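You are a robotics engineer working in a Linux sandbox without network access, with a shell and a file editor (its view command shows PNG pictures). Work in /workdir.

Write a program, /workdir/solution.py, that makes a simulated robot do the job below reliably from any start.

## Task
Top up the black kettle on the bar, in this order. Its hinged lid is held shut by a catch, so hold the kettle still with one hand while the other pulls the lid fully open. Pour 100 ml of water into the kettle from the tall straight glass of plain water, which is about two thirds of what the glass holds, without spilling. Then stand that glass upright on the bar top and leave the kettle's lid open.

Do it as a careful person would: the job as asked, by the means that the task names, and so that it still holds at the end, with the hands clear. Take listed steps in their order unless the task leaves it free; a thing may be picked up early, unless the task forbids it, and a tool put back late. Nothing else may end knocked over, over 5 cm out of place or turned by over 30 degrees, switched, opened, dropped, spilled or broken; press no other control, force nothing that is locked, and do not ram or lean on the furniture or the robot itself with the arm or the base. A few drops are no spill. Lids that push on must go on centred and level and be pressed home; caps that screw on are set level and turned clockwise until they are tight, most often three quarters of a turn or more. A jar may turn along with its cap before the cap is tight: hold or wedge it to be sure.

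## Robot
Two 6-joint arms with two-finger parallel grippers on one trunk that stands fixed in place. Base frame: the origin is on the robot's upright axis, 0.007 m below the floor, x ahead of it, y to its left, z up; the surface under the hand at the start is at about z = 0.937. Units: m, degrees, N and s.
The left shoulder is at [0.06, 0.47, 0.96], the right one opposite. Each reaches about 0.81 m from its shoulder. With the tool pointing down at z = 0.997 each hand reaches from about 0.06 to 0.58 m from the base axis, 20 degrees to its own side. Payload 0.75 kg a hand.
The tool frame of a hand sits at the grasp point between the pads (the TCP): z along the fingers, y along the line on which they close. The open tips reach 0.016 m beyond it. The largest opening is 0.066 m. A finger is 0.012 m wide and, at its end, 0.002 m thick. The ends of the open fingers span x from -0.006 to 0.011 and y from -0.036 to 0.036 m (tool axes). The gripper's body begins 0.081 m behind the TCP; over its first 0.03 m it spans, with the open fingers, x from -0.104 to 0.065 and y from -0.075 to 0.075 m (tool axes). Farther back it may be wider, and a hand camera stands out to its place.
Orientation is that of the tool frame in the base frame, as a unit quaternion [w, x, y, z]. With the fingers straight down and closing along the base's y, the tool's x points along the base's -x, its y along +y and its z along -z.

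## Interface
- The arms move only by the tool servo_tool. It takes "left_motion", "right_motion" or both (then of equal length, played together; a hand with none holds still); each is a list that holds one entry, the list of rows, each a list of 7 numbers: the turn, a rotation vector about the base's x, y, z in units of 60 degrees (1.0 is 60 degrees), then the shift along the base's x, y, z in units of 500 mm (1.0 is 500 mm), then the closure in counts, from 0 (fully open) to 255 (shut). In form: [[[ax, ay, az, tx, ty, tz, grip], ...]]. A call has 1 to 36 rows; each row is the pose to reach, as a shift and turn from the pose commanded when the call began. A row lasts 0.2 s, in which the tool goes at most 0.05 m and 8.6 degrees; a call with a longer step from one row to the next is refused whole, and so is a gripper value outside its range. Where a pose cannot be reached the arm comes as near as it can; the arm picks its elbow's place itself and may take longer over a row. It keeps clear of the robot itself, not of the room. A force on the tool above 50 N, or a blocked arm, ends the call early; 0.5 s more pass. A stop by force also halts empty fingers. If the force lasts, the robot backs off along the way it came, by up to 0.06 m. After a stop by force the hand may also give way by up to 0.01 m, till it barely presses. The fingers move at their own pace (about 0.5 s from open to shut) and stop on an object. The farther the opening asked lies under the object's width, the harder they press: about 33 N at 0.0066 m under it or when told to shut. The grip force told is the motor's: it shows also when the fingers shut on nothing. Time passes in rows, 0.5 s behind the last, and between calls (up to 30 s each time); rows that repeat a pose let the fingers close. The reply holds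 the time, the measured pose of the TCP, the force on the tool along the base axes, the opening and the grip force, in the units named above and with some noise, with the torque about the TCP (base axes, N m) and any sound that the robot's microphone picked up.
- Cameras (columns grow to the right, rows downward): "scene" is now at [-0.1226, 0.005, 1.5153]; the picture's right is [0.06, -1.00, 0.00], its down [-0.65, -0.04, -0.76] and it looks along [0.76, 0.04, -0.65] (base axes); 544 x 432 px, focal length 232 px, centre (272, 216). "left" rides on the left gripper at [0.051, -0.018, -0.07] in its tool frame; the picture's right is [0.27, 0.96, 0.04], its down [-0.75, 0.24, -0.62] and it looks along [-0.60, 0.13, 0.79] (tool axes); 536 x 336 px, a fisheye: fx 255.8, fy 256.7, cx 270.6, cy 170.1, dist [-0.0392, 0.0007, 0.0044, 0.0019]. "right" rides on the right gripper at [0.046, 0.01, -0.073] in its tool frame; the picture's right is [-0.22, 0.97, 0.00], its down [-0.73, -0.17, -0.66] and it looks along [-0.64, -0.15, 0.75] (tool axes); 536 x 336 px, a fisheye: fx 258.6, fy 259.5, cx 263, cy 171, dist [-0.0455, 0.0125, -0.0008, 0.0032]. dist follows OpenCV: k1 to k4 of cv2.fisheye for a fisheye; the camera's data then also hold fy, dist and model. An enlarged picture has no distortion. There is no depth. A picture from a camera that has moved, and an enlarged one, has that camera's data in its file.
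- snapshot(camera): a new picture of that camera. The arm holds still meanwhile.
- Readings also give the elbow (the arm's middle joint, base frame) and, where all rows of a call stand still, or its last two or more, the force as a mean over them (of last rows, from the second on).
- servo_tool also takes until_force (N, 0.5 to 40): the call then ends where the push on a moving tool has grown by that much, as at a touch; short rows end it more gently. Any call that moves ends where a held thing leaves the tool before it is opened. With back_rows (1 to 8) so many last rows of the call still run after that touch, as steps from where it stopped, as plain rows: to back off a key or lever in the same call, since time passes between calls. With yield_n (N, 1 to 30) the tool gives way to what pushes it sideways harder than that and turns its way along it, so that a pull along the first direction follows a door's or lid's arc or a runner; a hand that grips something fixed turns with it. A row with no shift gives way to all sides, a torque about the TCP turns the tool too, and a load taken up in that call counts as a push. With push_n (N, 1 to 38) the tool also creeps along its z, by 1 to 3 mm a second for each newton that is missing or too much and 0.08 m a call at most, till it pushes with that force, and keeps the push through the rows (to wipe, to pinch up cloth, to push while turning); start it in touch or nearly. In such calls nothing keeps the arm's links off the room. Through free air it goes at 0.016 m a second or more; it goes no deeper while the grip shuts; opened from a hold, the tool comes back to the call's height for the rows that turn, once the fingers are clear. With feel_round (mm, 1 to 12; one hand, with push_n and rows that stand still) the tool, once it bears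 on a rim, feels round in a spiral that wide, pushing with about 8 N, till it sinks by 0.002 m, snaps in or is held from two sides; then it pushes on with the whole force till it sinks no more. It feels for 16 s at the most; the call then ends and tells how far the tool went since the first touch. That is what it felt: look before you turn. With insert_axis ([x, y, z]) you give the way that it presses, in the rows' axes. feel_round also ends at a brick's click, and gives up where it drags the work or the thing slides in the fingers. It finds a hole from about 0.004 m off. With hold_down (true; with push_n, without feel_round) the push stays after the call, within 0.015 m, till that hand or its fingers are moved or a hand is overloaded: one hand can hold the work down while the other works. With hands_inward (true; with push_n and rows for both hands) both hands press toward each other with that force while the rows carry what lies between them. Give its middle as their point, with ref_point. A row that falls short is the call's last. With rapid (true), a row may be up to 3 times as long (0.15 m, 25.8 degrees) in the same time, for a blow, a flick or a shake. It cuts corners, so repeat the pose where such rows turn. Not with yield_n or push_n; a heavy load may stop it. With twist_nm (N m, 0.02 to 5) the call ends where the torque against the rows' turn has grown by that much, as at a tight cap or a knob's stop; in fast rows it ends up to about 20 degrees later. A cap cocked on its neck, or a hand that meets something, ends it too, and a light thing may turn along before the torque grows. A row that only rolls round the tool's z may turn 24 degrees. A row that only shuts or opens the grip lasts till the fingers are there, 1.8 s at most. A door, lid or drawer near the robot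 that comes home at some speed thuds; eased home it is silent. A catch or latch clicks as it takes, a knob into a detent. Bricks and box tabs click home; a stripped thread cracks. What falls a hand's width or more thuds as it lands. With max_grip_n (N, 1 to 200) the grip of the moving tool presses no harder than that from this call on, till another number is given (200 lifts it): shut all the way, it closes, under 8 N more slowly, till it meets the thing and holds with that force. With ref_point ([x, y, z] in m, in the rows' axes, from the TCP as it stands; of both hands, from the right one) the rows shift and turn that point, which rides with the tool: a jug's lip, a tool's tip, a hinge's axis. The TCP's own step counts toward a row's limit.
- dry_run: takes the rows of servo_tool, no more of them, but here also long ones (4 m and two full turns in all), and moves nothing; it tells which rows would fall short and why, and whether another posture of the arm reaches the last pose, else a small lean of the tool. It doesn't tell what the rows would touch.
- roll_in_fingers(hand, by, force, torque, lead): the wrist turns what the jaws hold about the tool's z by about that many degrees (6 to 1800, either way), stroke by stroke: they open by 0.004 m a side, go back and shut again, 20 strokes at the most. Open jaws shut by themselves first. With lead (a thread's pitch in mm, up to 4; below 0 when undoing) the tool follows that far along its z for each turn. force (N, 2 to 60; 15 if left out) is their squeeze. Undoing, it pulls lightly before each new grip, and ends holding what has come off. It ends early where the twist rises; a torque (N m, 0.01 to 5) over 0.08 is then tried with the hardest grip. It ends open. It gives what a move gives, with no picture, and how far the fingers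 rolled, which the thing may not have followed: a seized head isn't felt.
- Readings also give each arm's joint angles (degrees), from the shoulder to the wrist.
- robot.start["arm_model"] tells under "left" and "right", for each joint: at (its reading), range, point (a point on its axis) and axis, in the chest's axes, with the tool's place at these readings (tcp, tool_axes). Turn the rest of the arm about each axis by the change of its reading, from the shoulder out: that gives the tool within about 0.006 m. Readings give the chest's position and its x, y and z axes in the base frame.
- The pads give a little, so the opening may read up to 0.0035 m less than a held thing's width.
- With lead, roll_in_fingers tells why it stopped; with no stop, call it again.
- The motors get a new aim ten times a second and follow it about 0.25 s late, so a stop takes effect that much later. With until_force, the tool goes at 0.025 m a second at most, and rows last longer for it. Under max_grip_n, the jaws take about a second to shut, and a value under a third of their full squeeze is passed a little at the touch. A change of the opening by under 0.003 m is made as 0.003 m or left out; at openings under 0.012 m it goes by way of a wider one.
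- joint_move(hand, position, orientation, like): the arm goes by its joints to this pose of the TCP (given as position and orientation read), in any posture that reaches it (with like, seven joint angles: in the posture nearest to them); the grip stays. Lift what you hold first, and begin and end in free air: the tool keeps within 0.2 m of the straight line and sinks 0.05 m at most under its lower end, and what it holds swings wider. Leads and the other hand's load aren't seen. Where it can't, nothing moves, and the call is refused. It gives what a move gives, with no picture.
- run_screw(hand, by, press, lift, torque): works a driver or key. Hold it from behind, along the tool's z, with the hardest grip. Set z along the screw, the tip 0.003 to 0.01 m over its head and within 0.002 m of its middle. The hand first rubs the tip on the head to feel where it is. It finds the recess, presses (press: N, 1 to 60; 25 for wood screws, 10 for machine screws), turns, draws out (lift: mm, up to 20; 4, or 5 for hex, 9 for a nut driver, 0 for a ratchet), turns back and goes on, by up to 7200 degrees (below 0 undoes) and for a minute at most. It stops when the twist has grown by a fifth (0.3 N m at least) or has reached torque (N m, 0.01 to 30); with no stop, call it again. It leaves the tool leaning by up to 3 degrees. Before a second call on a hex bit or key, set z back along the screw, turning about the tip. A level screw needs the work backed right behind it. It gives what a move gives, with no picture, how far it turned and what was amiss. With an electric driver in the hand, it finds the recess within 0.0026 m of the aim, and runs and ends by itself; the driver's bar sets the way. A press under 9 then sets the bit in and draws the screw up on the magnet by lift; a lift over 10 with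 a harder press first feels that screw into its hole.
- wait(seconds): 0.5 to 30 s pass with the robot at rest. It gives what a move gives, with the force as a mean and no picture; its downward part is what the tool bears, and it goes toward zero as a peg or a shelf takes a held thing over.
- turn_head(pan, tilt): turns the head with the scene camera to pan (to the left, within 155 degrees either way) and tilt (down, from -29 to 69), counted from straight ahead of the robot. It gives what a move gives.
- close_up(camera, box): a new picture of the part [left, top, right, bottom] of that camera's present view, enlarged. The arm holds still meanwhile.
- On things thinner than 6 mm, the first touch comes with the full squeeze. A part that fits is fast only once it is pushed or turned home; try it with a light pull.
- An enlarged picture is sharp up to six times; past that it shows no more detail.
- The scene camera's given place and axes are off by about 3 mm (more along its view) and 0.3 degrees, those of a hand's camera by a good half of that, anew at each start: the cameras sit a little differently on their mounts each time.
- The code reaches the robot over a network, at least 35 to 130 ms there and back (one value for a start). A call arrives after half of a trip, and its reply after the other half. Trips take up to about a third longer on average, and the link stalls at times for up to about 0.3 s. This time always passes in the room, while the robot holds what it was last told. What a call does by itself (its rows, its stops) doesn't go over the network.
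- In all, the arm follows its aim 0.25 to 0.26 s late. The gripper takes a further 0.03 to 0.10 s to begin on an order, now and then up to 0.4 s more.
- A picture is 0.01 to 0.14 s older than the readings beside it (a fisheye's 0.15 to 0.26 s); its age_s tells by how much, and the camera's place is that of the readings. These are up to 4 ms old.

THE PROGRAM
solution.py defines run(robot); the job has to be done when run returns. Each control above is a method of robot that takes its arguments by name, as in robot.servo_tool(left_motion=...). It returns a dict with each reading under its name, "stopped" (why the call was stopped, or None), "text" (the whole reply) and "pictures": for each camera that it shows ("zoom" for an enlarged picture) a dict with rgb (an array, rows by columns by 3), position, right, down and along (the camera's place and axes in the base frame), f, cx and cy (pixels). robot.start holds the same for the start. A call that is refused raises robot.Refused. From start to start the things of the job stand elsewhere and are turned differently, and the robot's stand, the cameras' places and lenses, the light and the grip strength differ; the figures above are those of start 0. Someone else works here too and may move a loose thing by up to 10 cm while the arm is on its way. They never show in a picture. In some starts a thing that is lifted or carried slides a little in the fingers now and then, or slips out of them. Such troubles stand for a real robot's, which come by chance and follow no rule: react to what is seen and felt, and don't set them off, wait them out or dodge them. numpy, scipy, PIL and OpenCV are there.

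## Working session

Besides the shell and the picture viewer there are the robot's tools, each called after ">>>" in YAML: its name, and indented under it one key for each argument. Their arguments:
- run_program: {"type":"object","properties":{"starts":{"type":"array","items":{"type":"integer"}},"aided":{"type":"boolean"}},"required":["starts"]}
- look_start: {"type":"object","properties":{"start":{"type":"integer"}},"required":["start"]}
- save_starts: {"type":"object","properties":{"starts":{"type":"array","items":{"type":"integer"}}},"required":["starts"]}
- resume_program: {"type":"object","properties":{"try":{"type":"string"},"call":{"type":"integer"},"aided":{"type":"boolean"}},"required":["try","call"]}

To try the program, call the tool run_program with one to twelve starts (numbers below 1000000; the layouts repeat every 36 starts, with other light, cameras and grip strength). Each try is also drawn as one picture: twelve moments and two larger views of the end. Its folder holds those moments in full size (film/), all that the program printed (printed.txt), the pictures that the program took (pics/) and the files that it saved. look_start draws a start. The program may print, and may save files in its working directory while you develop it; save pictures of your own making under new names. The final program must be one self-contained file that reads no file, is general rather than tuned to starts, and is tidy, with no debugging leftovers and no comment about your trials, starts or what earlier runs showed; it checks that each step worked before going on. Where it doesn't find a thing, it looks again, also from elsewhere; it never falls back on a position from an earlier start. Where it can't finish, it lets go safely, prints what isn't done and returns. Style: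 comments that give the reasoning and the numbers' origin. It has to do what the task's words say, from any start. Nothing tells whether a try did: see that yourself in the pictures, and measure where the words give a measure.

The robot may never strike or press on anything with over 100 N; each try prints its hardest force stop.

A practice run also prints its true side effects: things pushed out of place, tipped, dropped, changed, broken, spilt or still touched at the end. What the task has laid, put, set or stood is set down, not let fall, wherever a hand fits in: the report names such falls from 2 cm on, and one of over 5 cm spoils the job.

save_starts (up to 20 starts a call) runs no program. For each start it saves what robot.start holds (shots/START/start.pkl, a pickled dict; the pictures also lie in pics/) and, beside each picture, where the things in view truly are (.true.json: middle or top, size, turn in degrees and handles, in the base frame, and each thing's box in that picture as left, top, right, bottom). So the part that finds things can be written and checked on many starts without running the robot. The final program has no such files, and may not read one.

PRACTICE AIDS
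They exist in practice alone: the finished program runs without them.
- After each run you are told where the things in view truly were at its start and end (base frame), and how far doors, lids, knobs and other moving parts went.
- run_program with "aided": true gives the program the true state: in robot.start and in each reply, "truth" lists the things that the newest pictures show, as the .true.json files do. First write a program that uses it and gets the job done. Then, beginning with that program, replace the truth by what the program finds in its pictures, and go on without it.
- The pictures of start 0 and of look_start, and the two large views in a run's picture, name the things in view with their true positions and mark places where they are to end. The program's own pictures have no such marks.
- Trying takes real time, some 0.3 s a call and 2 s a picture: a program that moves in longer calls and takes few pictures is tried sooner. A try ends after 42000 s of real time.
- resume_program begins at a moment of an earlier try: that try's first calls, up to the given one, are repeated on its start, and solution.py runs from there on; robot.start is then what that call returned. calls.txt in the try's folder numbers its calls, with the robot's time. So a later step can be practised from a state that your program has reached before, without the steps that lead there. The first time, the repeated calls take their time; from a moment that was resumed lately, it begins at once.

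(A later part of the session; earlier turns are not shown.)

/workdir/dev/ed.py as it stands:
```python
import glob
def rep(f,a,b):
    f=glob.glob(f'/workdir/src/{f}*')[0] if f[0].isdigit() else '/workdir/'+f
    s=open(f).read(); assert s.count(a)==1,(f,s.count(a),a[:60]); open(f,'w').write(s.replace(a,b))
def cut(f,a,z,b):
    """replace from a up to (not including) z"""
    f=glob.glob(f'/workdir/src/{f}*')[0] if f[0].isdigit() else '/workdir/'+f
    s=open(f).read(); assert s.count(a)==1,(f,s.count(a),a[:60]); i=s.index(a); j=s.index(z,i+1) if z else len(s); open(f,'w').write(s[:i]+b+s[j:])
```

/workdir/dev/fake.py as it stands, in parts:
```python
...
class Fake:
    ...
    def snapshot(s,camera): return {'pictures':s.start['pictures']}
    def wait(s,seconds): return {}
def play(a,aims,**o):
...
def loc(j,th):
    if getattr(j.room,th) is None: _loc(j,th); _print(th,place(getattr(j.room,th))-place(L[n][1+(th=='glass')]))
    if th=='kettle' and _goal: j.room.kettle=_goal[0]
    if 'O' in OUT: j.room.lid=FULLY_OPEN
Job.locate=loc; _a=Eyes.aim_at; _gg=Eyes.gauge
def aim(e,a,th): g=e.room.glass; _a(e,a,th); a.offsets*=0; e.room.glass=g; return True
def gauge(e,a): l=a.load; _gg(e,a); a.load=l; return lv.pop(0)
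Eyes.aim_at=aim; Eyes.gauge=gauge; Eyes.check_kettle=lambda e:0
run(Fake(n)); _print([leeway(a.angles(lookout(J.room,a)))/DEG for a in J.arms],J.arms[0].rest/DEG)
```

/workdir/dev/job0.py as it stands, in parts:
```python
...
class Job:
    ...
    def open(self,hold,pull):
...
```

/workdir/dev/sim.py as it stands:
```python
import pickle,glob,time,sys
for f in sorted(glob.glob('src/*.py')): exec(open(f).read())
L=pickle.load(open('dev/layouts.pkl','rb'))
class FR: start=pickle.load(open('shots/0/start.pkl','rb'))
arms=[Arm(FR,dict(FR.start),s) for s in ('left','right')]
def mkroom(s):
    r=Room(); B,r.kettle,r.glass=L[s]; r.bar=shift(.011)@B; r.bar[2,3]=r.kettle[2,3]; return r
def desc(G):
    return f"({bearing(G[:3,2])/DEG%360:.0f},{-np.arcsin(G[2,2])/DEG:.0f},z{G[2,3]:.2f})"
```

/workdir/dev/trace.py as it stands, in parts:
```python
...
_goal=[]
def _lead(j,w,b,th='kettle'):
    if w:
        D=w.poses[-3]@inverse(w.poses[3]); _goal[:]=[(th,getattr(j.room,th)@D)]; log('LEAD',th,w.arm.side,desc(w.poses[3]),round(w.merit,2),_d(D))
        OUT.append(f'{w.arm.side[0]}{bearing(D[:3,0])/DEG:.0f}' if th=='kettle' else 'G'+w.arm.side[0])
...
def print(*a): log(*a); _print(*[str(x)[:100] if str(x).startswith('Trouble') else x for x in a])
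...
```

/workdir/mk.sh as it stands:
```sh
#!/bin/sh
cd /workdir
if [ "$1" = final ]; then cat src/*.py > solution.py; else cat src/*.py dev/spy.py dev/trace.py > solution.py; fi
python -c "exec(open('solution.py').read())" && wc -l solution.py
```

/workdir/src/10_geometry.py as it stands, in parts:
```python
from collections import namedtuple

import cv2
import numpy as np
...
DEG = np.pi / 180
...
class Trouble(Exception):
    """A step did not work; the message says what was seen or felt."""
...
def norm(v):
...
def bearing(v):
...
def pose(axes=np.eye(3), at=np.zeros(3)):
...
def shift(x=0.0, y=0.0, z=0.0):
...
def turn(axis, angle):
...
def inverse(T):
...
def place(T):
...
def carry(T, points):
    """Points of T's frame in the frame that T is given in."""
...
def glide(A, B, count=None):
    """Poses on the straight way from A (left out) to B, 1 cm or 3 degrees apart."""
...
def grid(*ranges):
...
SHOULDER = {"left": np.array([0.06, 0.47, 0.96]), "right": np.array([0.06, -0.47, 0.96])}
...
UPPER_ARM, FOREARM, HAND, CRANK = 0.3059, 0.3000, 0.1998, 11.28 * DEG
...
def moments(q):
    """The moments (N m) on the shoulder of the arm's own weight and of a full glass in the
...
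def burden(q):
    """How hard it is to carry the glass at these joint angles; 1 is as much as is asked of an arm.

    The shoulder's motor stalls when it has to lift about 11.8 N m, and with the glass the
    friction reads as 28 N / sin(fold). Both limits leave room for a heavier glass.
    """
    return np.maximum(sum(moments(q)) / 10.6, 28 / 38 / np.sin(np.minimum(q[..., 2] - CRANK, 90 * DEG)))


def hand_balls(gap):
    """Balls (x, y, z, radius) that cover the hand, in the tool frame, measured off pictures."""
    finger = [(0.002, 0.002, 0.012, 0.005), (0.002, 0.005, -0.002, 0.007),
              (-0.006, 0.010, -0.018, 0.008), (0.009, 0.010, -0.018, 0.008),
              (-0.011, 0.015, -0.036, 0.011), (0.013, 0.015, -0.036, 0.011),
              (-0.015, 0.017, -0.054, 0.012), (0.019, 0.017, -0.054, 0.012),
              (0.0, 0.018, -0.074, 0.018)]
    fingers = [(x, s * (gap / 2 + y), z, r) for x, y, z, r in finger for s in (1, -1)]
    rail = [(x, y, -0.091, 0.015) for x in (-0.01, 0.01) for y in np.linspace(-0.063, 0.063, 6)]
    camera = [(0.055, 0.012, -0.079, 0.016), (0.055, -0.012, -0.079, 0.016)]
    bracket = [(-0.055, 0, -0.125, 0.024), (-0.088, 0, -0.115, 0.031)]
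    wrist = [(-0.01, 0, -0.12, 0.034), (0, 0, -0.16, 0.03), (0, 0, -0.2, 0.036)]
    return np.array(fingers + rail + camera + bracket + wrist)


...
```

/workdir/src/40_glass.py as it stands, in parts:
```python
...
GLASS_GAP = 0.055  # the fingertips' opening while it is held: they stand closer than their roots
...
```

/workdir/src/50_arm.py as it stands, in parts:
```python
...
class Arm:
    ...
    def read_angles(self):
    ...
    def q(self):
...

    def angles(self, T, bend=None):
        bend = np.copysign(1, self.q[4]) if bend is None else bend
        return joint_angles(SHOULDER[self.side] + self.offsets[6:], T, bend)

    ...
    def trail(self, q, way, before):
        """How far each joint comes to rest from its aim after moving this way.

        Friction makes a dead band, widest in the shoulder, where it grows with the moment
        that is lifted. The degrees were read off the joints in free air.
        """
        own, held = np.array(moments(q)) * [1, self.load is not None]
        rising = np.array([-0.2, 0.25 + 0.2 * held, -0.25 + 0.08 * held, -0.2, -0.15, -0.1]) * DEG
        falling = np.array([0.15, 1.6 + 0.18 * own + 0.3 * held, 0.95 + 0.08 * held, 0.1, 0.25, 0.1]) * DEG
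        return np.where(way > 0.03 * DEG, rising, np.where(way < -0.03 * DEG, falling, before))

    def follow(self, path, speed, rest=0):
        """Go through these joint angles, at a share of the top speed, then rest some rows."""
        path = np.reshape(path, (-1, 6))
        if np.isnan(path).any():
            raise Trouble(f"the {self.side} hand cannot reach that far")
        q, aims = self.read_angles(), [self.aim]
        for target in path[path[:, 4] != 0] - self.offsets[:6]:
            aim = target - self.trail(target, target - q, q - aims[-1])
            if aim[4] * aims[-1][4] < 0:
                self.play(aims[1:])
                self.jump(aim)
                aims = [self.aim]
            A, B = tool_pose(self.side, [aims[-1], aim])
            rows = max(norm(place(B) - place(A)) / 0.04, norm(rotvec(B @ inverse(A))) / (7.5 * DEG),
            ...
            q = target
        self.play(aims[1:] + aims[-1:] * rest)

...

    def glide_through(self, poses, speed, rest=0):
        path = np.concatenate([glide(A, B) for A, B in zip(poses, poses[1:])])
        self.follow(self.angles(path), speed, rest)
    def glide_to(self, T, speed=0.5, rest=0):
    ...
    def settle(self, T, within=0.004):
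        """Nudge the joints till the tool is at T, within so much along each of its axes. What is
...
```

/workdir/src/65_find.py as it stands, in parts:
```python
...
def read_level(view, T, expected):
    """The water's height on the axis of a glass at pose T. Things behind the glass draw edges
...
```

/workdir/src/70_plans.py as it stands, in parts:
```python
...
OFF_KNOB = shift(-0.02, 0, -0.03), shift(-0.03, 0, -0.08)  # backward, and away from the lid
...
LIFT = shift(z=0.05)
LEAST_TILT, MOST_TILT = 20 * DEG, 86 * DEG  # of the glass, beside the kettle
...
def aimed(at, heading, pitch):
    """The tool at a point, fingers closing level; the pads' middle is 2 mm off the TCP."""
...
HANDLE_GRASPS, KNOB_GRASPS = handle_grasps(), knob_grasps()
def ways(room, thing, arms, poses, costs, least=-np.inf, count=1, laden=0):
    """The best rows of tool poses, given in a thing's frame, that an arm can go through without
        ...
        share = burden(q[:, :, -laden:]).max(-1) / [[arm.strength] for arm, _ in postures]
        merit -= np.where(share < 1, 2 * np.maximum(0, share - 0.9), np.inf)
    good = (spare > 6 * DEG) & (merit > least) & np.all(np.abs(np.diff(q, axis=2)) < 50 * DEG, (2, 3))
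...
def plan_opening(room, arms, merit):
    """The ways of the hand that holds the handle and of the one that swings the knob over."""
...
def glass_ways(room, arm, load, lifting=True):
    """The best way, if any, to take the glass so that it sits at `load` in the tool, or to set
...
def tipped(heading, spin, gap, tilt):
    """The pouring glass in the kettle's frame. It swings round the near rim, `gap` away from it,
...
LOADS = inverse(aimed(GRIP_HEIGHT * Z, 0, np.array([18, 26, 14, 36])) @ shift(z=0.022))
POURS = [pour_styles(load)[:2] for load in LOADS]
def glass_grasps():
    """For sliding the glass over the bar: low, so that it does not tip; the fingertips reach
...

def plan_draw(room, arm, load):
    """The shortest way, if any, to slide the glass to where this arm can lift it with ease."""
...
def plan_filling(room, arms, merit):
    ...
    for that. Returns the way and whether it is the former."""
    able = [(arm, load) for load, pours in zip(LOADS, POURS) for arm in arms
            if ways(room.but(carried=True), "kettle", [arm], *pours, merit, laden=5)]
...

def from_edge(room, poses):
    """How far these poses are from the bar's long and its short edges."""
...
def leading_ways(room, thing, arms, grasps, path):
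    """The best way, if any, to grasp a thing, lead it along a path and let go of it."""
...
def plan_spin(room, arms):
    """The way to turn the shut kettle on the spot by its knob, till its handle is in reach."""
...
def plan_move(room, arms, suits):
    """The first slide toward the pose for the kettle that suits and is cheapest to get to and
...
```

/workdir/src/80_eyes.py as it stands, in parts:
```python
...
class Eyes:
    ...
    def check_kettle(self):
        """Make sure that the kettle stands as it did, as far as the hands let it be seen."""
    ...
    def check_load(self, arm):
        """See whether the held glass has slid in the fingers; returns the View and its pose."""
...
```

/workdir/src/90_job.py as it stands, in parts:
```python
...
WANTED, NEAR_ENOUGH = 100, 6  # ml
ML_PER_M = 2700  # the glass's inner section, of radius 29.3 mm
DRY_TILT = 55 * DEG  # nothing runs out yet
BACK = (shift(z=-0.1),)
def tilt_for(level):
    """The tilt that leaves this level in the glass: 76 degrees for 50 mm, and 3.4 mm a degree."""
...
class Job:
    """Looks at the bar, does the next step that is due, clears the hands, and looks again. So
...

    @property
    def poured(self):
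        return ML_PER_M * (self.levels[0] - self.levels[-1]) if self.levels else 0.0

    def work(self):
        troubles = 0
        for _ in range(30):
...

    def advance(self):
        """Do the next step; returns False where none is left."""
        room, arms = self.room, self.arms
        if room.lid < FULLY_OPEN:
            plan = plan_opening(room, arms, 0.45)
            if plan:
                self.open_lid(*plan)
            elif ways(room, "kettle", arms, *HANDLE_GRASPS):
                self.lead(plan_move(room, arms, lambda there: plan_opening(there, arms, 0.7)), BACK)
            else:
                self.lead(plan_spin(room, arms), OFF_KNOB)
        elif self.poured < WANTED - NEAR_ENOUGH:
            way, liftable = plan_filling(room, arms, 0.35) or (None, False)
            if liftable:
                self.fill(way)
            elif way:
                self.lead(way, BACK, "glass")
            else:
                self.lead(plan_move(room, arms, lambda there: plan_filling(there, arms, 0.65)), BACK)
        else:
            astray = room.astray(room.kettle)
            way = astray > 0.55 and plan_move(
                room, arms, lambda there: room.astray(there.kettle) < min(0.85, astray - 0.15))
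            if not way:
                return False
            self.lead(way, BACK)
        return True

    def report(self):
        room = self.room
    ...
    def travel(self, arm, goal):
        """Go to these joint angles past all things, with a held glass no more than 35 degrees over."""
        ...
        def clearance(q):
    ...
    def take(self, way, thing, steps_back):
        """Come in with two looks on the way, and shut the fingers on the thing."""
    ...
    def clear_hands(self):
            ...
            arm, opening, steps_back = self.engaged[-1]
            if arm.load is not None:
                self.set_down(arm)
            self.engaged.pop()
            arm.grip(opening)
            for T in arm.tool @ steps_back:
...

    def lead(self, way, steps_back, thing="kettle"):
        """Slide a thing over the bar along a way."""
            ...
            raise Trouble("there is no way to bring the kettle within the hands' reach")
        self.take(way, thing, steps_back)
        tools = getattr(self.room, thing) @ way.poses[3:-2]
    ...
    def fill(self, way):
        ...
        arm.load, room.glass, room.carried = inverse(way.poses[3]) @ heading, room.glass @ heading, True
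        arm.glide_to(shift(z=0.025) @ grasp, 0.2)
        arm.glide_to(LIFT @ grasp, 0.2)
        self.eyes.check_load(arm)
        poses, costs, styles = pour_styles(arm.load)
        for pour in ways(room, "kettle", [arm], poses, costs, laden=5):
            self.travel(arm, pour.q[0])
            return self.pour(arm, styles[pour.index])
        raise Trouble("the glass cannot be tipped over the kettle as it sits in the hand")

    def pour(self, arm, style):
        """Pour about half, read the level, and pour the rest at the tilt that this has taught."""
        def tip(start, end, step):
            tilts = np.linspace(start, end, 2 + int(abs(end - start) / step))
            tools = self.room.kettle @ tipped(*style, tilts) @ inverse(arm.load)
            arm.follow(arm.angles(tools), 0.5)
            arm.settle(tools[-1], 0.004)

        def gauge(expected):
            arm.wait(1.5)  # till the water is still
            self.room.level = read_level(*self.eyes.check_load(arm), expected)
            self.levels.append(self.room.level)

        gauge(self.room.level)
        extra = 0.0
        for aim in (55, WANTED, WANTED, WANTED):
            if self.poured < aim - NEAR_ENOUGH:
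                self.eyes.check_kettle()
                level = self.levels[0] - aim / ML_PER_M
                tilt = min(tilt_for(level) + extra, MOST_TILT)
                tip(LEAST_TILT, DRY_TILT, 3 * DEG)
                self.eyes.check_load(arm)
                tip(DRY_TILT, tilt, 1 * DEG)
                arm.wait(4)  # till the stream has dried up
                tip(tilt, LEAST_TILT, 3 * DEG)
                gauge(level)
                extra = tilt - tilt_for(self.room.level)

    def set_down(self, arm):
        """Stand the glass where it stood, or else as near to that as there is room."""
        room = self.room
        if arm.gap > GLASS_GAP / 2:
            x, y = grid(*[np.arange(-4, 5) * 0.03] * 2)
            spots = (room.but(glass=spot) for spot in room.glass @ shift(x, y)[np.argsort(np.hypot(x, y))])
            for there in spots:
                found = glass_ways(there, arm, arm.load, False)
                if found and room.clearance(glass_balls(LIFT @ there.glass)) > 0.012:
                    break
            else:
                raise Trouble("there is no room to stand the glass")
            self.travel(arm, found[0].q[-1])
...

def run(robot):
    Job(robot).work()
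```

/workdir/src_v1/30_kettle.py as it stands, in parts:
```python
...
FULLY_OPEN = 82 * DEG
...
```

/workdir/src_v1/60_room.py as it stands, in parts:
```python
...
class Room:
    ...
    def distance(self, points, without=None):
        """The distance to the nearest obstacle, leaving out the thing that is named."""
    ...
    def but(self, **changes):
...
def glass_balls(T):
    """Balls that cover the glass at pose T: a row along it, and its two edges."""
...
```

>>> run_program:
  starts: [19,26,3,10,62,57]
  aided: true

```text
start 19: the program ran to its end; ended at 111 s after 57 calls; force stops 3, the hardest at 50 N; side effects: highball is still touched; picture: runs/022_start19/film.png
truly, at the start (base frame, m): kettle middle [0.422, 0.005, 1.021], turned -94.0 degrees; kettle lid middle [0.424, 0.033, 1.122], turned to -0.0 degrees (shut 0.0, open 82.0); tall glass middle [0.416, 0.39, 0.998], turned 4.0 degrees; bar top top [0.651, 0.189, 0.923], turned -87.0 degrees; light switch rocker middle [0.563, -0.577, 1.286], turned to 7.0 degrees (shut -7.0, open 7.0); top left bar cupboard drawer middle [0.506, 0.481, 0.771], slid to 0.0 (shut 0.0, open 0.455)
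truly, at the end (base frame, m): kettle middle [0.422, 0.005, 1.021], turned -94.0 degrees; kettle lid middle [0.424, 0.033, 1.122], turned to -0.0 degrees (shut 0.0, open 82.0); tall glass middle [0.708, 0.148, 1.103], turned -22.0 degrees; bar top top [0.651, 0.189, 0.923], turned -87.0 degrees; mixing glass middle [0.79, 0.238, 0.998], turned -101.0 degrees; bar spoon middle [0.873, 0.073, 0.932], turned 173.0 degrees; julep strainer middle [0.878, -0.019, 0.934], turned -64.0 degrees; playing card box middle [0.896, -0.157, 0.955], turned -45.0 degrees; gift box lid middle [0.852, -0.203, 1.046], turned to -0.0 degrees (shut 0.0, open 170.0); cream gift box middle [0.853, -0.206, 0.984], turned -62.0 degrees; light switch rocker middle [0.563, -0.577, 1.286], turned to 7.0 degrees (shut -7.0, open 7.0); cut-glass tumbler middle [0.993, -0.111, 0.965], turned -36.0 degrees; hip flask cap middle [0.78, -0.246, 1.016], turned -47.0 degrees; footed glass middle [0.861, 0.502, 0.982], turned -102.0 degrees; round hip flask middle [0.78, -0.246, 0.971], turned -47.0 degrees; right bar cupboard drawer middle [0.542, -0.118, 0.771], slid to 0.0 (shut 0.0, open 0.455)
truly, parts that move: kettle lid turns from 0 (shut) to 82 (open) degrees: -0 at the start, -0 to -0 on the way, -0 at the end; light switch rocker turns from -7 (shut) to 7 (open) degrees: 7 at the start, 7 to 7 on the way, 7 at the end; top left bar cupboard drawer slides from 0 (shut) to 455 (open) mm: 0 at the start, 0 to 0 on the way, 0 at the end; kettle switch turns from 0 (shut) to 14 (open) degrees: -0 at the start, -0 to -0 on the way, -0 at the end; second left bar cupboard drawer slides from 0 (shut) to 455 (open) mm: 0 at the start, 0 to 0 on the way, 0 at the end; right bar cupboard drawer slides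 from 0 (shut) to 455 (open) mm: 0 at the start, 0 to 0 on the way, 0 at the end; gift box lid turns from 0 (shut) to 170 (open) degrees: -0 at the start, -0 to -0 on the way, -0 at the end
64:M10.5 0.7/3.9 e1.3/0.3 F28 | 56:M11.0 0.8/3.6 e1.6/0.7 F30 | 50:M11.3 0.7/4.2 e1.7/0.5 F31 | 44:M11.5 0.6/3.6 e2.2/1.1 F33 | STOP | STOP | STOP | 18:M12.5 1.3/6.0

start 26: the program ran to its end; ended at 85 s after 48 calls; force stops 4, the hardest at 50 N; side effects: highball is still touched; picture: runs/022_start26/film.png
truly, at the start (base frame, m): kettle middle [0.483, -0.011, 1.024], turned -45.0 degrees; kettle lid middle [0.464, 0.01, 1.124], turned to -0.0 degrees (shut 0.0, open 82.0); tall glass middle [0.534, 0.445, 1.001], turned 166.0 degrees; bar top top [0.659, 0.157, 0.926], turned -91.0 degrees; light switch rocker middle [0.513, -0.6, 1.289], turned to 7.0 degrees (shut -7.0, open 7.0); kettle switch middle [0.432, -0.096, 0.948], turned to -0.0 degrees (shut 0.0, open 14.0)
truly, at the end (base frame, m): kettle middle [0.483, -0.011, 1.024], turned -45.0 degrees; kettle lid middle [0.464, 0.01, 1.124], turned to -0.0 degrees (shut 0.0, open 82.0); tall glass middle [0.714, 0.158, 1.084], turned 130.0 degrees; bar top top [0.659, 0.157, 0.926], turned -91.0 degrees; mixing glass middle [0.88, 0.259, 1.0], turned -31.0 degrees; bar spoon middle [0.877, 0.01, 0.934], turned 156.0 degrees; julep strainer middle [0.87, -0.049, 0.937], turned -103.0 degrees; light switch rocker middle [0.513, -0.6, 1.289], turned to 7.0 degrees (shut -7.0, open 7.0); playing card box middle [0.866, -0.168, 0.971], turned -61.0 degrees; footed glass middle [0.816, 0.504, 0.984], turned -136.0 degrees; cut-glass tumbler middle [0.95, -0.143, 0.967], turned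 -45.0 degrees; kettle switch middle [0.432, -0.096, 0.948], turned to -0.0 degrees (shut 0.0, open 14.0); gift box lid middle [0.848, -0.248, 1.048], turned to -0.0 degrees (shut 0.0, open 170.0); cream gift box middle [0.849, -0.25, 0.987], turned -50.0 degrees; hip flask cap middle [0.748, -0.291, 1.018], turned -52.0 degrees
truly, parts that move: kettle lid turns from 0 (shut) to 82 (open) degrees: -0 at the start, -0 to -0 on the way, -0 at the end; light switch rocker turns from -7 (shut) to 7 (open) degrees: 7 at the start, 7 to 7 on the way, 7 at the end; kettle switch turns from 0 (shut) to 14 (open) degrees: -0 at the start, -0 to -0 on the way, -0 at the end; top left bar cupboard drawer slides from 0 (shut) to 455 (open) mm: 0 at the start, 0 to 0 on the way, 0 at the end; second left bar cupboard drawer slides from 0 (shut) to 455 (open) mm: 0 at the start, 0 to 0 on the way, 0 at the end; right bar cupboard drawer slides from 0 (shut) to 455 (open) mm: 0 at the start, 0 to 0 on the way, 0 at the end; gift box lid turns from 0 (shut) to 170 (open) degrees: -0 at the start, -0 to -0 on the way, -0 at the end
64:M10.5 0.6/3.6 e1.5/0.6 F24 | 56:M10.9 0.6/3.7 e1.8/0.4 F27 | 50:M11.2 0.5/3.9 e2.2/0.6 F31 | STOP | STOP | STOP | STOP | 18:M12.5 1.6/5.8

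start 3: the program ran to its end; ended at 59 s after 32 calls; force stops 0; side effects: highball is still touched; picture: runs/022_start3/film.png
truly, at the start (base frame, m): kettle middle [0.379, -0.086, 1.027], turned -152.0 degrees; kettle lid middle [0.404, -0.073, 1.128], turned to -0.0 degrees (shut 0.0, open 82.0); tall glass middle [0.609, 0.307, 1.005], turned 136.0 degrees; bar top top [0.635, 0.004, 0.93], turned -94.0 degrees; green bottle cap middle [0.678, -0.528, 1.023], turned -120.0 degrees; hip flask cap middle [0.686, -0.428, 1.022], turned -113.0 degrees; green-capped bottle middle [0.678, -0.528, 0.976], turned -120.0 degrees; round hip flask middle [0.686, -0.428, 0.977], turned -113.0 degrees
truly, at the end (base frame, m): kettle middle [0.379, -0.086, 1.027], turned -152.0 degrees; kettle lid middle [0.404, -0.073, 1.128], turned to -0.0 degrees (shut 0.0, open 82.0); tall glass middle [0.688, 0.163, 1.071], turned 108.0 degrees; bar top top [0.635, 0.004, 0.93], turned -94.0 degrees; mixing glass middle [0.844, 0.11, 1.004], turned -138.0 degrees; footed glass middle [0.837, 0.353, 0.988], turned -83.0 degrees; bar spoon middle [0.837, -0.135, 0.938], turned 140.0 degrees; top left bar cupboard drawer middle [0.528, 0.312, 0.777], slid to 0.0 (shut 0.0, open 0.455); julep strainer middle [0.804, -0.22, 0.941], turned -117.0 degrees; absinthe atomiser middle [0.936, 0.48, 0.982], turned -94.0 degrees; soda water bottle middle [0.873, 0.558, 1.069], turned -94.0 degrees; kettle switch middle [0.312, -0.012, 0.952], turned to -0.0 degrees (shut 0.0, open 14.0)
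truly, parts that move: kettle lid turns from 0 (shut) to 82 (open) degrees: -0 at the start, -0 to -0 on the way, -0 at the end; top left bar cupboard drawer slides from 0 (shut) to 455 (open) mm: 0 at the start, 0 to 0 on the way, 0 at the end; kettle switch turns from 0 (shut) to 14 (open) degrees: -0 at the start, -0 to -0 on the way, -0 at the end; second left bar cupboard drawer slides from 0 (shut) to 455 (open) mm: 0 at the start, 0 to 0 on the way, 0 at the end
64:M10.6 1.1/3.7 e0.8/0.6 F28 | 56:M10.9 0.5/4.0 e2.2/0.8 F29 | 50:M11.3 0.5/4.1 e2.2/0.3 F32 | 44:M11.6 1.0/6.0

start 10: the program ran to its end; ended at 75 s after 39 calls; force stops 3, the hardest at 50 N; side effects: highball is still touched; picture: runs/022_start10/film.png
truly, at the start (base frame, m): kettle middle [0.472, -0.123, 1.022], turned -70.0 degrees; kettle lid middle [0.463, -0.096, 1.123], turned to -0.0 degrees (shut 0.0, open 82.0); tall glass middle [0.635, 0.288, 0.999], turned -131.0 degrees; bar top top [0.645, 0.024, 0.924], turned -86.0 degrees; kettle switch middle [0.39, -0.178, 0.946], turned to -0.0 degrees (shut 0.0, open 14.0)
truly, at the end (base frame, m): kettle middle [0.472, -0.123, 1.022], turned -70.0 degrees; kettle lid middle [0.463, -0.096, 1.123], turned to -0.0 degrees (shut 0.0, open 82.0); tall glass middle [0.713, 0.145, 1.071], turned -158.0 degrees; bar top top [0.645, 0.024, 0.924], turned -86.0 degrees; mixing glass middle [0.85, 0.115, 0.999], turned -89.0 degrees; footed glass middle [0.842, 0.335, 0.982], turned -35.0 degrees; bar spoon middle [0.876, -0.081, 0.933], turned 169.0 degrees; julep strainer middle [0.885, -0.18, 0.935], turned -62.0 degrees; small white dish middle [0.904, 0.461, 0.934], turned -86.0 degrees; lemon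 peel middle [0.903, 0.468, 0.941]; top left bar cupboard drawer middle [0.496, 0.314, 0.772], slid to 0.0 (shut 0.0, open 0.455); kettle switch middle [0.39, -0.178, 0.946], turned to -0.0 degrees (shut 0.0, open 14.0); absinthe atomiser middle [0.877, 0.537, 0.977], turned -86.0 degrees
truly, parts that move: kettle lid turns from 0 (shut) to 82 (open) degrees: -0 at the start, -0 to -0 on the way, -0 at the end; kettle switch turns from 0 (shut) to 14 (open) degrees: -0 at the start, -0 to -0 on the way, -0 at the end; top left bar cupboard drawer slides from 0 (shut) to 455 (open) mm: 0 at the start, 0 to 0 on the way, 0 at the end; second left bar cupboard drawer slides from 0 (shut) to 455 (open) mm: 0 at the start, 0 to 0 on the way, 0 at the end
64:M10.5 0.7/3.4 e1.1/0.8 F26 | 56:M10.9 0.5/3.7 e1.9/0.1 F28 | 50:M11.3 0.5/4.0 e2.2/0.3 F30 | STOP | STOP | STOP | 26:M12.3 1.3/6.0

start 62: the program ran to its end; ended at 75 s after 39 calls; force stops 3, the hardest at 50 N; side effects: highball is still touched; picture: runs/022_start62/film.png
truly, at the start (base frame, m): kettle middle [0.483, -0.011, 1.024], turned -45.0 degrees; kettle lid middle [0.464, 0.01, 1.124], turned to -0.0 degrees (shut 0.0, open 82.0); tall glass middle [0.534, 0.445, 1.001], turned 166.0 degrees; bar top top [0.659, 0.157, 0.926], turned -91.0 degrees; light switch rocker middle [0.513, -0.6, 1.289], turned to 7.0 degrees (shut -7.0, open 7.0); kettle switch middle [0.432, -0.096, 0.948], turned to -0.0 degrees (shut 0.0, open 14.0)
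truly, at the end (base frame, m): kettle middle [0.483, -0.011, 1.024], turned -45.0 degrees; kettle lid middle [0.464, 0.01, 1.124], turned to -0.0 degrees (shut 0.0, open 82.0); tall glass middle [0.708, 0.162, 1.08], turned 130.0 degrees; bar top top [0.659, 0.157, 0.926], turned -91.0 degrees; mixing glass middle [0.88, 0.259, 1.0], turned -31.0 degrees; bar spoon middle [0.877, 0.01, 0.934], turned 156.0 degrees; julep strainer middle [0.87, -0.049, 0.937], turned -103.0 degrees; light switch rocker middle [0.513, -0.6, 1.289], turned to 7.0 degrees (shut -7.0, open 7.0); playing card box middle [0.866, -0.168, 0.971], turned -61.0 degrees; footed glass middle [0.816, 0.504, 0.984], turned -136.0 degrees; cut-glass tumbler middle [0.95, -0.143, 0.967], turned -45.0 degrees; kettle switch middle [0.432, -0.096, 0.948], turned to -0.0 degrees (shut 0.0, open 14.0); gift box lid middle [0.848, -0.248, 1.048], turned to -0.0 degrees (shut 0.0, open 170.0); cream gift box middle [0.849, -0.25, 0.987], turned -50.0 degrees; hip flask cap middle [0.748, -0.291, 1.018], turned -52.0 degrees
truly, parts that move: kettle lid turns from 0 (shut) to 82 (open) degrees: -0 at the start, -0 to -0 on the way, -0 at the end; light switch rocker turns from -7 (shut) to 7 (open) degrees: 7 at the start, 7 to 7 on the way, 7 at the end; kettle switch turns from 0 (shut) to 14 (open) degrees: -0 at the start, -0 to -0 on the way, -0 at the end; top left bar cupboard drawer slides from 0 (shut) to 455 (open) mm: 0 at the start, 0 to 0 on the way, 0 at the end; second left bar cupboard drawer slides from 0 (shut) to 455 (open) mm: 0 at the start, 0 to 0 on the way, 0 at the end; right bar cupboard drawer slides from 0 (shut) to 455 (open) mm: 0 at the start, 0 to 0 on the way, 0 at the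 end; gift box lid turns from 0 (shut) to 170 (open) degrees: -0 at the start, -0 to -0 on the way, -0 at the end
64:M10.5 0.7/3.6 e1.3/0.5 F27 | 56:M10.9 0.6/3.8 e1.9/0.0 F28 | 50:M11.3 0.7/3.8 e1.6/0.0 F30 | STOP | STOP | STOP | 26:M12.2 1.2/5.9

start 57: the program ran to its end; ended at 69 s after 36 calls; force stops 1, the hardest at 50 N; side effects: highball is still touched; picture: runs/022_start57/film.png
truly, at the start (base frame, m): kettle middle [0.421, -0.021, 1.035], turned -106.0 degrees; kettle lid middle [0.429, 0.006, 1.136], turned to -0.0 degrees (shut 0.0, open 82.0); tall glass middle [0.514, 0.281, 1.012], turned 73.0 degrees; light switch rocker middle [0.538, -0.702, 1.3], turned to 7.0 degrees (shut -7.0, open 7.0); top left bar cupboard drawer middle [0.514, 0.357, 0.784], slid to 0.0 (shut 0.0, open 0.455)
truly, at the end (base frame, m): kettle middle [0.421, -0.021, 1.035], turned -106.0 degrees; kettle lid middle [0.429, 0.006, 1.136], turned to -0.0 degrees (shut 0.0, open 82.0); tall glass middle [0.687, 0.163, 1.065], turned 46.0 degrees; bar top top [0.649, 0.061, 0.937], turned -88.0 degrees; mixing glass middle [0.877, 0.182, 1.012], turned -133.0 degrees; bar spoon middle [0.874, -0.068, 0.945], turned 176.0 degrees; footed glass middle [0.898, 0.383, 0.995], turned -71.0 degrees; julep strainer middle [0.869, -0.12, 0.948], turned -86.0 degrees; top left bar cupboard drawer middle [0.514, 0.357, 0.784], slid to 0.0 (shut 0.0, open 0.455); small white dish middle [0.928, 0.485, 0.947], turned -88.0 degrees; lemon peel middle [0.927, 0.492, 0.953]; absinthe atomiser middle [0.86, 0.541, 0.989], turned -131.0 degrees; light switch rocker middle [0.538, -0.702, 1.3], turned to 7.0 degrees (shut -7.0, open 7.0); kettle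 switch middle [0.321, -0.018, 0.959], turned to -0.0 degrees (shut 0.0, open 14.0); playing card box middle [0.873, -0.26, 0.982], turned -66.0 degrees
truly, parts that move: kettle lid turns from 0 (shut) to 82 (open) degrees: -0 at the start, -0 to -0 on the way, -0 at the end; light switch rocker turns from -7 (shut) to 7 (open) degrees: 7 at the start, 7 to 7 on the way, 7 at the end; top left bar cupboard drawer slides from 0 (shut) to 455 (open) mm: 0 at the start, 0 to 0 on the way, 0 at the end; kettle switch turns from 0 (shut) to 14 (open) degrees: -0 at the start, -0 to -0 on the way, -0 at the end; second left bar cupboard drawer slides from 0 (shut) to 455 (open) mm: 0 at the start, 0 to 0 on the way, 0 at the end
64:M10.5 0.6/3.4 e1.2/0.7 F28 | 56:M10.9 0.2/3.5 e2.9/0.9 F30 | 50:M11.2 0.5/3.7 e2.5/0.4 F32 | STOP | 38:M11.9 1.3/6.1
```

```bash
cd /workdir
cat > /tmp/e.py <<'E'
exec(open('dev/ed.py').read())
cut('10',"    The shoulder's motor stalls",'def hand_balls','''    The shoulder's motor stalls when it has to lift about 11.6 N m. The glass also adds to the
    friction, which then reads as 35 N where the elbow is folded by 45 degrees.
    """
    fold = np.minimum(q[..., 2] - CRANK, 90 * DEG)
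    return np.maximum(sum(moments(q)) / 11.0, np.sqrt(np.sin(45 * DEG) / np.sin(fold)))


''')
rep('50','0.25 + 0.2 * held, -0.25 + 0.08 * held','0.25 + 0.13 * held, -0.25 + 0.2 * held')
rep('50','0.18 * own + 0.3 * held, 0.95 + 0.08 * held','0.18 * own + 0.25 * held, 0.95 + 0.2 * held')
rep('70','2 * np.maximum(0, share - 0.9)','3 * np.maximum(0, share - 0.93)')
cut('70','    able = [(arm','def from_edge','''    arm = min(arms, key=lambda arm: norm(place(room.glass) - SHOULDER[arm.side]))
    loads = [load for load, pours in zip(LOADS, POURS)
             if ways(room.but(carried=True), "kettle", [arm], *pours, merit, laden=5)]
    for load in loads:
        for way in glass_ways(room, arm, load):
            return way, True
    way = plan_draw(room, arm, loads[0]) if loads else None
    return way and (way, False)


''')
E
python /tmp/e.py; OMP_NUM_THREADS=1 OPENBLAS_NUM_THREADS=1 python dev/p2.py
```

```text
0 O l(-1,-0,45)1.0 Gl(-0,10,0)0.9 P l hl(1,-1,-45)1.0 0.0 3s
1 l(-1,2,30)-0.4 O r(3,6,105)0.8 r(-4,-4,90)1.0 P l hr(4,-4,-90)1.0 hr(-4,4,-90)0.9 hl(-1,-2,-30)0.8 0.5 8s
2 r(-2,-1,-105)0.1 r(-3,-1,-60)1.0 O r(-6,-17,75)1.0 Gl(-9,5,-0)0.7 P l hr(23,-1,30)1.0 hr(-1,3,45)0.7 0.5 8s
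3 O r(-1,-4,30)1.0 P l hr(2,3,-30)1.0 0.0 5s
4 l(-2,1,105)0.9 O l(-1,-2,-105)0.5 Gl(-5,6,-0)0.9 P l 0.0 4s
5 spinr(-0,-0,-45)0.9 r(-6,-5,-105)0.8 r(-1,-3,-45)1.0 O r(-2,3,60)0.8 r(-15,-9,60)1.0 P l hr(16,-7,15)0.9 hr(-1,3,45)0.2 FAIL 0.74 15s
6 r(1,5,-105)0.6 r(-1,-2,-30)1.0 O r(-3,-4,45)1.0 P l hr(11,1,90)0.6 0.0 3s
7 O l(1,0,60)0.9 r(-2,3,60)0.9 r(-9,-10,60)1.0 P l hr(13,-3,-60)1.0 hr(-2,-3,-60)1.0 hl(-1,1,-60)0.9 0.0 9s
8 r(-3,-1,-15)1.0 O r(-1,2,30)1.0 P l hr(3,-2,-15)1.0 0.0 3s
9 r(-2,-3,-60)1.0 O r(7,-24,105)1.0 Gl(-11,5,-0)0.4 P l hr(29,1,-45)1.0 0.0 12s
10 r(-5,-0,-60)1.0 O r(-1,-1,60)1.0 P l hr(6,0,-0)1.0 0.0 5s
11 r(-0,-1,-15)1.0 O r(-3,1,30)1.0 P l hr(3,-2,-15)1.0 0.0 5s
12 r(-2,-3,-60)1.0 O FAIL 2.0 2s
13 r(-4,-4,-90)1.0 O r(2,-5,90)1.0 P l hr(9,6,-0)1.0 0.0 4s
14 O r(11,9,135)0.3 P l hr(-1,9,-105)0.9 hl(-6,1,-30)0.9 0.0 6s
15 O l(9,-10,-75)0.9 l(-1,-3,-45)0.6 Gl(-17,-1,0)0.7 P l FAIL 4.0 7s
16 r(-1,5,-90)0.7 r(-0,-1,-15)1.0 O Gl(-9,5,-0)0.7 P l hr(5,3,90)0.8 0.5 3s
17 r(-4,-4,-90)0.6 r(-1,-2,-30)1.0 O P l hr(-3,4,75)0.9 hr(-1,3,45)0.6 0.0 7s
18 r(-4,-4,-90)0.8 O r(-4,-11,90)1.0 r(-3,1,15)0.9 P l hr(17,-6,-15)0.9 0.0 8s
19 r(-0,-1,-15)1.0 O P l 0.5 2s
20 l(-3,1,75)0.7 O l(4,-2,-60)0.9 l(-1,-3,-45)0.1 P l hl(1,-1,30)0.1 0.0 7s
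21 r(-0,-1,-15)1.0 O P l 0.5 2s
22 r(27,4,15)1.0 O r(-24,2,-15)1.0 Gr(-7,1,-0)0.9 P r hr(-3,0,0)1.0 0.0 12s
23 O r(-2,-6,60)1.0 Gl(-7,4,-0)0.9 P l hr(6,1,-60)1.0 0.0 4s
24 O l(5,-3,-45)1.0 Gr(-3,-7,0)0.9 P r hl(-5,-1,45)1.0 0.0 2s
25 O r(4,-9,60)1.0 P l hr(5,8,-60)1.0 0.0 2s
26 r(-3,-4,-75)0.9 O P l hr(-3,4,75)0.9 0.0 4s
27 r(-2,-3,-60)1.0 O P l hr(-2,3,60)1.0 0.0 3s
28 r(1,-0,-60)1.0 O r(-5,-2,60)1.0 P l hr(3,-3,-0)1.0 0.0 4s
29 O r(-3,4,75)0.8 r(-10,-11,60)1.0 P l hr(14,-4,-75)1.0 hr(-2,-3,-60)1.0 0.0 10s
30 l(-2,3,60)0.1 l(-1,3,45)1.0 O l(2,-4,-45)1.0 l(-1,-3,-45)0.1 l(0,1,-30)0.1 P l hl(1,-5,15)0.1 0.0 13s
31 r(-1,5,-90)0.8 r(-0,-1,-15)1.0 O P l hr(4,3,105)0.9 0.0 8s
32 r(-1,-4,-90)0.3 r(-1,-2,-30)1.0 O r(-4,-0,75)1.0 P l hr(2,-0,30)0.8 0.5 8s
33 r(-1,0,-45)1.0 O P l hr(1,1,45)1.0 0.0 5s
34 l(-2,0,60)1.0 O l(4,-6,-90)0.8 P l hl(-4,-4,30)0.7 0.0 7s
35 r(-0,-1,-15)1.0 O Gl(-7,0,0)0.9 P l 0.5 2s
```

```bash
cd /workdir && cat > /tmp/e.py <<'E'
exec(open('dev/ed.py').read())
cut('70','def plan_draw','def from_edge','''def glass_arm(room, arms):
    return min(arms, key=lambda arm: norm(place(room.glass) - SHOULDER[arm.side]))


def plan_draw(room, arms, berth):
    """The shortest way, if any, to slide the glass to where it can be lifted with ease: if it
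    can be had, a place that is `berth` away from the kettle and from the kettle's home."""
    arm, kettles = glass_arm(room, arms), place(np.array([room.kettle, room.kettle_home]))
    length, angle = grid(np.arange(0.05, 0.3, 0.025), np.arange(-80, 81, 20) * DEG)
    moves = length[:, None] * turn(Z, bearing(SHOULDER[arm.side] - place(room.glass)) + angle)[:, :3, 0]
    lacking = np.maximum(0, berth - norm(place(room.glass) + moves[:, None] - kettles).min(1))
    for move in moves[np.argsort(length + 3 * lacking + 0.01 * np.abs(angle))]:
        path = pose(at=np.linspace(0, move, 5)) @ room.glass
        spare = room.distance(carry(path, np.outer([0.07, 0.14], Z)), "glass").min(1)
        if spare.min() > min(0.065, spare[0] - 0.002) and from_edge(room, path[-1]).min() > 0.08:
            if any(way.merit > 0.8 for way in glass_ways(room.but(glass=path[-1]), arm, LOADS[0])):
                for way in leading_ways(room, "glass", [arm], glass_grasps(), path):
                    return way
    return None


def plan_filling(room, arms, merit):
    """A way to take the glass such that it can also be poured, or else one that draws it nearer
    for that. Returns the way and whether it is the former."""
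    arm = glass_arm(room, arms)
    loads = [load for load, pours in zip(LOADS, POURS)
             if ways(room.but(carried=True), "kettle", [arm], *pours, merit, laden=5)]
    for load in loads:
        for way in glass_ways(room, arm, load):
            return way, True
    way = plan_draw(room, arms, 0.22) if loads else None
    return way and (way, False)


''')
cut('90','    def advance(self):','    def report','''    def advance(self):
        """Do the next step; returns False where none is left."""
        room, arms = self.room, self.arms
        if room.lid < FULLY_OPEN:
            plan = plan_opening(room, arms, 0.45)
            if plan:
                self.open_lid(*plan)
            elif ways(room, "kettle", arms, *HANDLE_GRASPS):
                self.move_kettle(plan_move(room, arms, lambda there: plan_opening(there, arms, 0.7)))
            else:
                self.move_kettle(plan_spin(room, arms), OFF_KNOB)
        elif self.poured < WANTED - NEAR_ENOUGH:
            way, liftable = plan_filling(room, arms, 0.35) or (None, False)
            if liftable:
                self.fill(way)
            elif way:
                self.lead(way, "glass", BACK)
            else:
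                self.move_kettle(plan_move(room, arms, lambda there: plan_filling(there, arms, 0.65)))
        else:
            astray = room.astray(room.kettle)
            way = astray > 0.55 and plan_move(
                room, arms, lambda there: room.astray(there.kettle) < min(0.85, astray - 0.15))
            if not way and astray < 0.9:
                return False
            self.move_kettle(way)
        return True

''')
cut('90','    def lead(','        self.take(way, thing, steps_back)','''    def move_kettle(self, way, steps_back=BACK):
        """Slide the kettle along a way. Where there is none, more room may give one."""
        if way:
            return self.lead(way, "kettle", steps_back)
        between = norm(place(self.room.glass) - place(self.room.kettle))
        way = between < 0.4 and plan_draw(self.room, self.arms, between + 0.12)
        if not way:
            raise Trouble("the hands cannot bring the kettle to where it is needed")
        return self.lead(way, "glass", BACK)

    def lead(self, way, thing, steps_back):
        """Slide a thing over the bar along a way."""
''')
rep('dev/trace.py',"def _lead(j,w,b,th='kettle'):","def _lead(j,w,th,b):")
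E
python /tmp/e.py; cat > dev/p2.py <<'E'
"""offline play of Job.advance; args: layouts (n>=36: disturbed + noisy slides)"""
exec(open('dev/sim.py').read())
f=lambda D:f"({D[0,3]*100:.0f},{D[1,3]*100:.0f},{bearing(D[:3,0])/DEG:.0f})"
class J(Job):
    def lead(s,way,th,b):
        D=way.poses[-3]@inverse(way.poses[3]); D[2,3]=0; setattr(s.room,th,getattr(s.room,th)@D@shift(*s.rng.normal(0,.003,2))@turn(Z,s.rng.normal(0,1.5*DEG)))
        s.o.append(f"{'G' if th=='glass' else 'spin' if b is OFF_KNOB else ''}{way.arm.side[0]}{f(D)}{way.merit:.1f}")
    def open_lid(s,h,p): s.room.lid=FULLY_OPEN; s.o.append('O')
    def fill(s,w): s.levels=[.07,.033]; s.o.append('P'+w.arm.side[0])
def one(n):
    j=J(FR); r=j.room=mkroom(n%36); j.o=[]; j.rng=np.random.default_rng(n); t=time.process_time()
    while n>=36:
        th=j.rng.choice(['kettle','glass']); a=j.rng.uniform(0,6.28); T=shift(*(j.rng.uniform(.04,.1)*np.array([np.cos(a),np.sin(a)])))@getattr(r,th); u=r.but(**{th:T})
        if from_edge(u,T).min()>.09 and u.clearance(glass_balls(shift(z=.03)@u.glass),'glass')>.02 and min(norm((place(T)-x)[:2]) for x in SHOULDER.values())<.75:
            setattr(r,th,T); j.o.append(th[0]); break
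    r.kettle_home=r.kettle
    try:
        for i in range(22):
            if not j.advance(): break
        else: j.o.append('FAIL long')
    except Trouble: j.o.append('FAIL')
    return [n,*j.o,round(r.astray(r.kettle),1),f'{time.process_time()-t:.0f}s']
if __name__=='__main__':
    import multiprocessing as mp
    ns=eval(sys.argv[1]); N=[]
    for x in mp.Pool(2).imap(one,ns):
        N.append(len(x)-3)
        if len(ns)<10 or len(x)>12 or 'FAIL' in str(x): print(*x,flush=True)
    print(np.bincount(N))
E
OMP_NUM_THREADS=1 OPENBLAS_NUM_THREADS=1 timeout 570 python dev/p2.py 'range(108)'
```

```text
(no output)
```

```bash
cd /workdir && cat > /tmp/e.py <<'E'
exec(open('dev/ed.py').read())
rep('90','''        arm.glide_to(shift(z=0.025) @ grasp, 0.2)
        arm.glide_to(LIFT @ grasp, 0.2)
''','''        arm.glide_to(shift(z=0.025) @ grasp, 0.2)
        if arm.stalled:
            arm.strength = 0.95 * burden(arm.q)
            arm.glide_to(shift(z=-0.003) @ grasp, 0.1)
            arm.load, room.carried = None, False
            raise Trouble(f"the {arm.side} arm cannot lift the glass this far out")
        arm.glide_to(LIFT @ grasp, 0.2)
''')
rep('50','''    def angles(self, T, bend=None):''','''    @property
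    def stalled(self):
        """Whether the shoulder is farther behind than the 4 degrees by which it trails as it lifts."""
        return self.read_angles()[1] - self.aim[1] > 4.8 * DEG

    def angles(self, T, bend=None):''')
E
python /tmp/e.py; python - <<'E'
exec(open('/workdir/dev/sim.py').read())
a=arms[0]
for z in (1.0,1.025,1.05):
    q=a.angles(aimed([.06+.68,.47,z],0,18),1); print((q/DEG).round(1),burden(q))
E
```

```text
[  0.   33.   79.6 180.    4.6 180. ] 0.9869433941000043
[  0.   31.2  77.6 180.    0.8 180. ] 0.981560980540563
[ 0.  29.7 75.2  0.   3.1  0. ] 0.9769490081127681
```

```bash
cd /workdir && cat > /tmp/e.py <<'E'
exec(open('dev/ed.py').read())
rep('10','from collections import namedtuple\n','from collections import namedtuple\nfrom contextlib import suppress\n')
cut('90','    def pour(','def run(','''    def pour(self, arm, style):
        """Pour about half, read the level, and pour the rest at the tilt that this has taught."""
        def tip(end, step):
            start = np.arccos((arm.tool @ arm.load)[2, 2])
            tilts = np.linspace(start, end, 2 + int(abs(end - start) / step))[1:]
            tools = self.room.kettle @ tipped(*style, tilts) @ inverse(arm.load)
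            arm.follow(arm.angles(tools), 0.5)
            arm.settle(tools[-1], 0.006)

        def gauge(expected):
            arm.wait(1.5)  # till the water is still
            self.room.level = read_level(*self.eyes.check_load(arm), expected)
            self.levels.append(self.room.level)

        gauge(self.room.level)
        extra = 0.0
        for aim in (55, WANTED, WANTED, WANTED):
            if self.poured < aim - NEAR_ENOUGH:
                self.eyes.check_kettle()
                level = self.levels[0] - aim / ML_PER_M
                tilt = min(tilt_for(level) + extra, MOST_TILT)
                try:
                    tip(DRY_TILT, 3 * DEG)
                    self.eyes.check_load(arm)
                    tip(tilt, 1 * DEG)
                    arm.wait(4)  # till the stream has dried up
                finally:
                    tip(LEAST_TILT, 3 * DEG)
                gauge(level)
                extra = tilt - tilt_for(self.room.level)

    def set_down(self, arm, around):
        """Stand the glass at this place of the bar, or else as near to it as there is room."""
        room, (x, y) = self.room, grid(*[np.arange(-5, 6) * 0.03] * 2)
        for spot in shift(around[0] + x, around[1] + y, room.glass[2, 3])[np.argsort(np.hypot(x, y))]:
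            there = room.but(glass=spot @ pose(room.glass[:3, :3]))
            clear = room.clearance(glass_balls(LIFT @ spot)) > 0.012 and from_edge(room, spot).min() > 0.05
            found = clear and glass_ways(there, arm, arm.load, False)
            if found:
                break
        else:
            raise Trouble("there is no room to stand the glass")
        self.travel(arm, found[0].q[-1])
        with suppress(Trouble):
            self.eyes.check_load(arm)
        room.glass = there.glass @ turn(Z, bearing(found[0].poses[3][:3, 2]))
        tool = room.glass @ inverse(arm.load)
        arm.glide_to(shift(z=0.012) @ tool, 0.2)
        # The arm is soft, a third of a newton a millimetre, so it may aim under the bar top.
        for depth in np.arange(0.004, 0.05, 0.007):
            height = arm.tool[2, 3]
            arm.follow(arm.angles(glide(shift(z=0.007 - depth) @ tool, shift(z=-depth) @ tool, 2)), 0.08)
            if height < tool[2, 3] + 0.008 and arm.tool[2, 3] > height - 0.002:
                return
        raise Trouble("the glass does not come to stand")


''')
rep('90','''            if arm.load is not None:
                self.set_down(arm)
            self.engaged.pop()
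''','''            if arm.load is not None and arm.gap > GLASS_GAP / 2:
                try:
                    self.set_down(arm, place(self.room.glass))
                except Trouble:  # even a stalled arm can still go down
                    self.set_down(arm, place(arm.tool @ arm.load))
            arm.load, self.room.carried = None, False
            self.engaged.pop()
''')
rep('90','''            arm.load, room.carried = None, False
            raise Trouble(f"the {arm.side} arm cannot''','''            arm.load = None
            raise Trouble(f"the {arm.side} arm cannot''')
rep('50','''    def follow(self, path, speed, rest=0):
        """Go through these joint angles, at a share of the top speed, then rest some rows."""''','''    def follow(self, path, speed):
        """Go through these joint angles at a share of the top speed."""''')
rep('50','self.play(aims[1:] + aims[-1:] * rest)','self.play(aims[1:])')
cut('50','    def glide_through','    def wait','''    def glide_through(self, poses, speed):
        path = np.concatenate([glide(A, B) for A, B in zip(poses, poses[1:])])
        self.follow(self.angles(path), speed)

    def glide_to(self, T, speed=0.5):
        self.glide_through([self.tool, T], speed)

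''')
E
python /tmp/e.py; sed -i 's/_gg=Eyes.gauge/_gg=Eyes.check_load/; s/^def gauge(e,a).*/def gauge(e,a): l=a.load; r=_gg(e,a); a.load=l; return r\nread_level=lambda v,T,e:e/; s/Eyes.gauge=gauge/Eyes.check_load=gauge/' dev/fake.py; ./mk.sh; timeout 200 python dev/fake.py 35 2>&1 | tail -5 | cut -c1-300
```

```text
1761 solution.py
glass [-0.00744665 -0.00106382  0.00359359]
['Traceback (most recent call last):', '  File "<string>", line 1758, in run', '  File "<string>", line 1412, in work', '  File "<string>", line 1695, in g', '  File "<string>", line 1741, in _sv', 'ValueError: setting an array element with a sequence. The requested array has an inhomogeneous shape 
r-30 [] scene [71.5]
[np.float64(43.32407214581973), np.float64(46.19513273314567)] [-1.05669384e-01 -3.34594058e+01  1.01016606e+02 -3.03567224e-04
  1.12901089e+02 -1.35078124e-01]
```

```bash
cd /workdir && sed -i "s/    if th=='kettle' and _goal: j.room.kettle=_goal\[0\]/    if _goal and th==_goal[0][0]: setattr(j.room,th,_goal[0][1])/" dev/fake.py; timeout 300 python dev/fake.py 35 2>&1 | tail -5 | cut -c1-300
```

```text
Trouble: the glass does not come to stand
Not done: 0 ml are poured, not 100; the glass is not seen to stand on the bar.
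r-30 O r30 Pl [] scene [71.5 71.5]
[np.float64(43.32407214581973), np.float64(46.19513273314567)] [-1.05669384e-01 -3.34594058e+01  1.01016606e+02 -3.03567224e-04
  1.12901089e+02 -1.35078124e-01]
```

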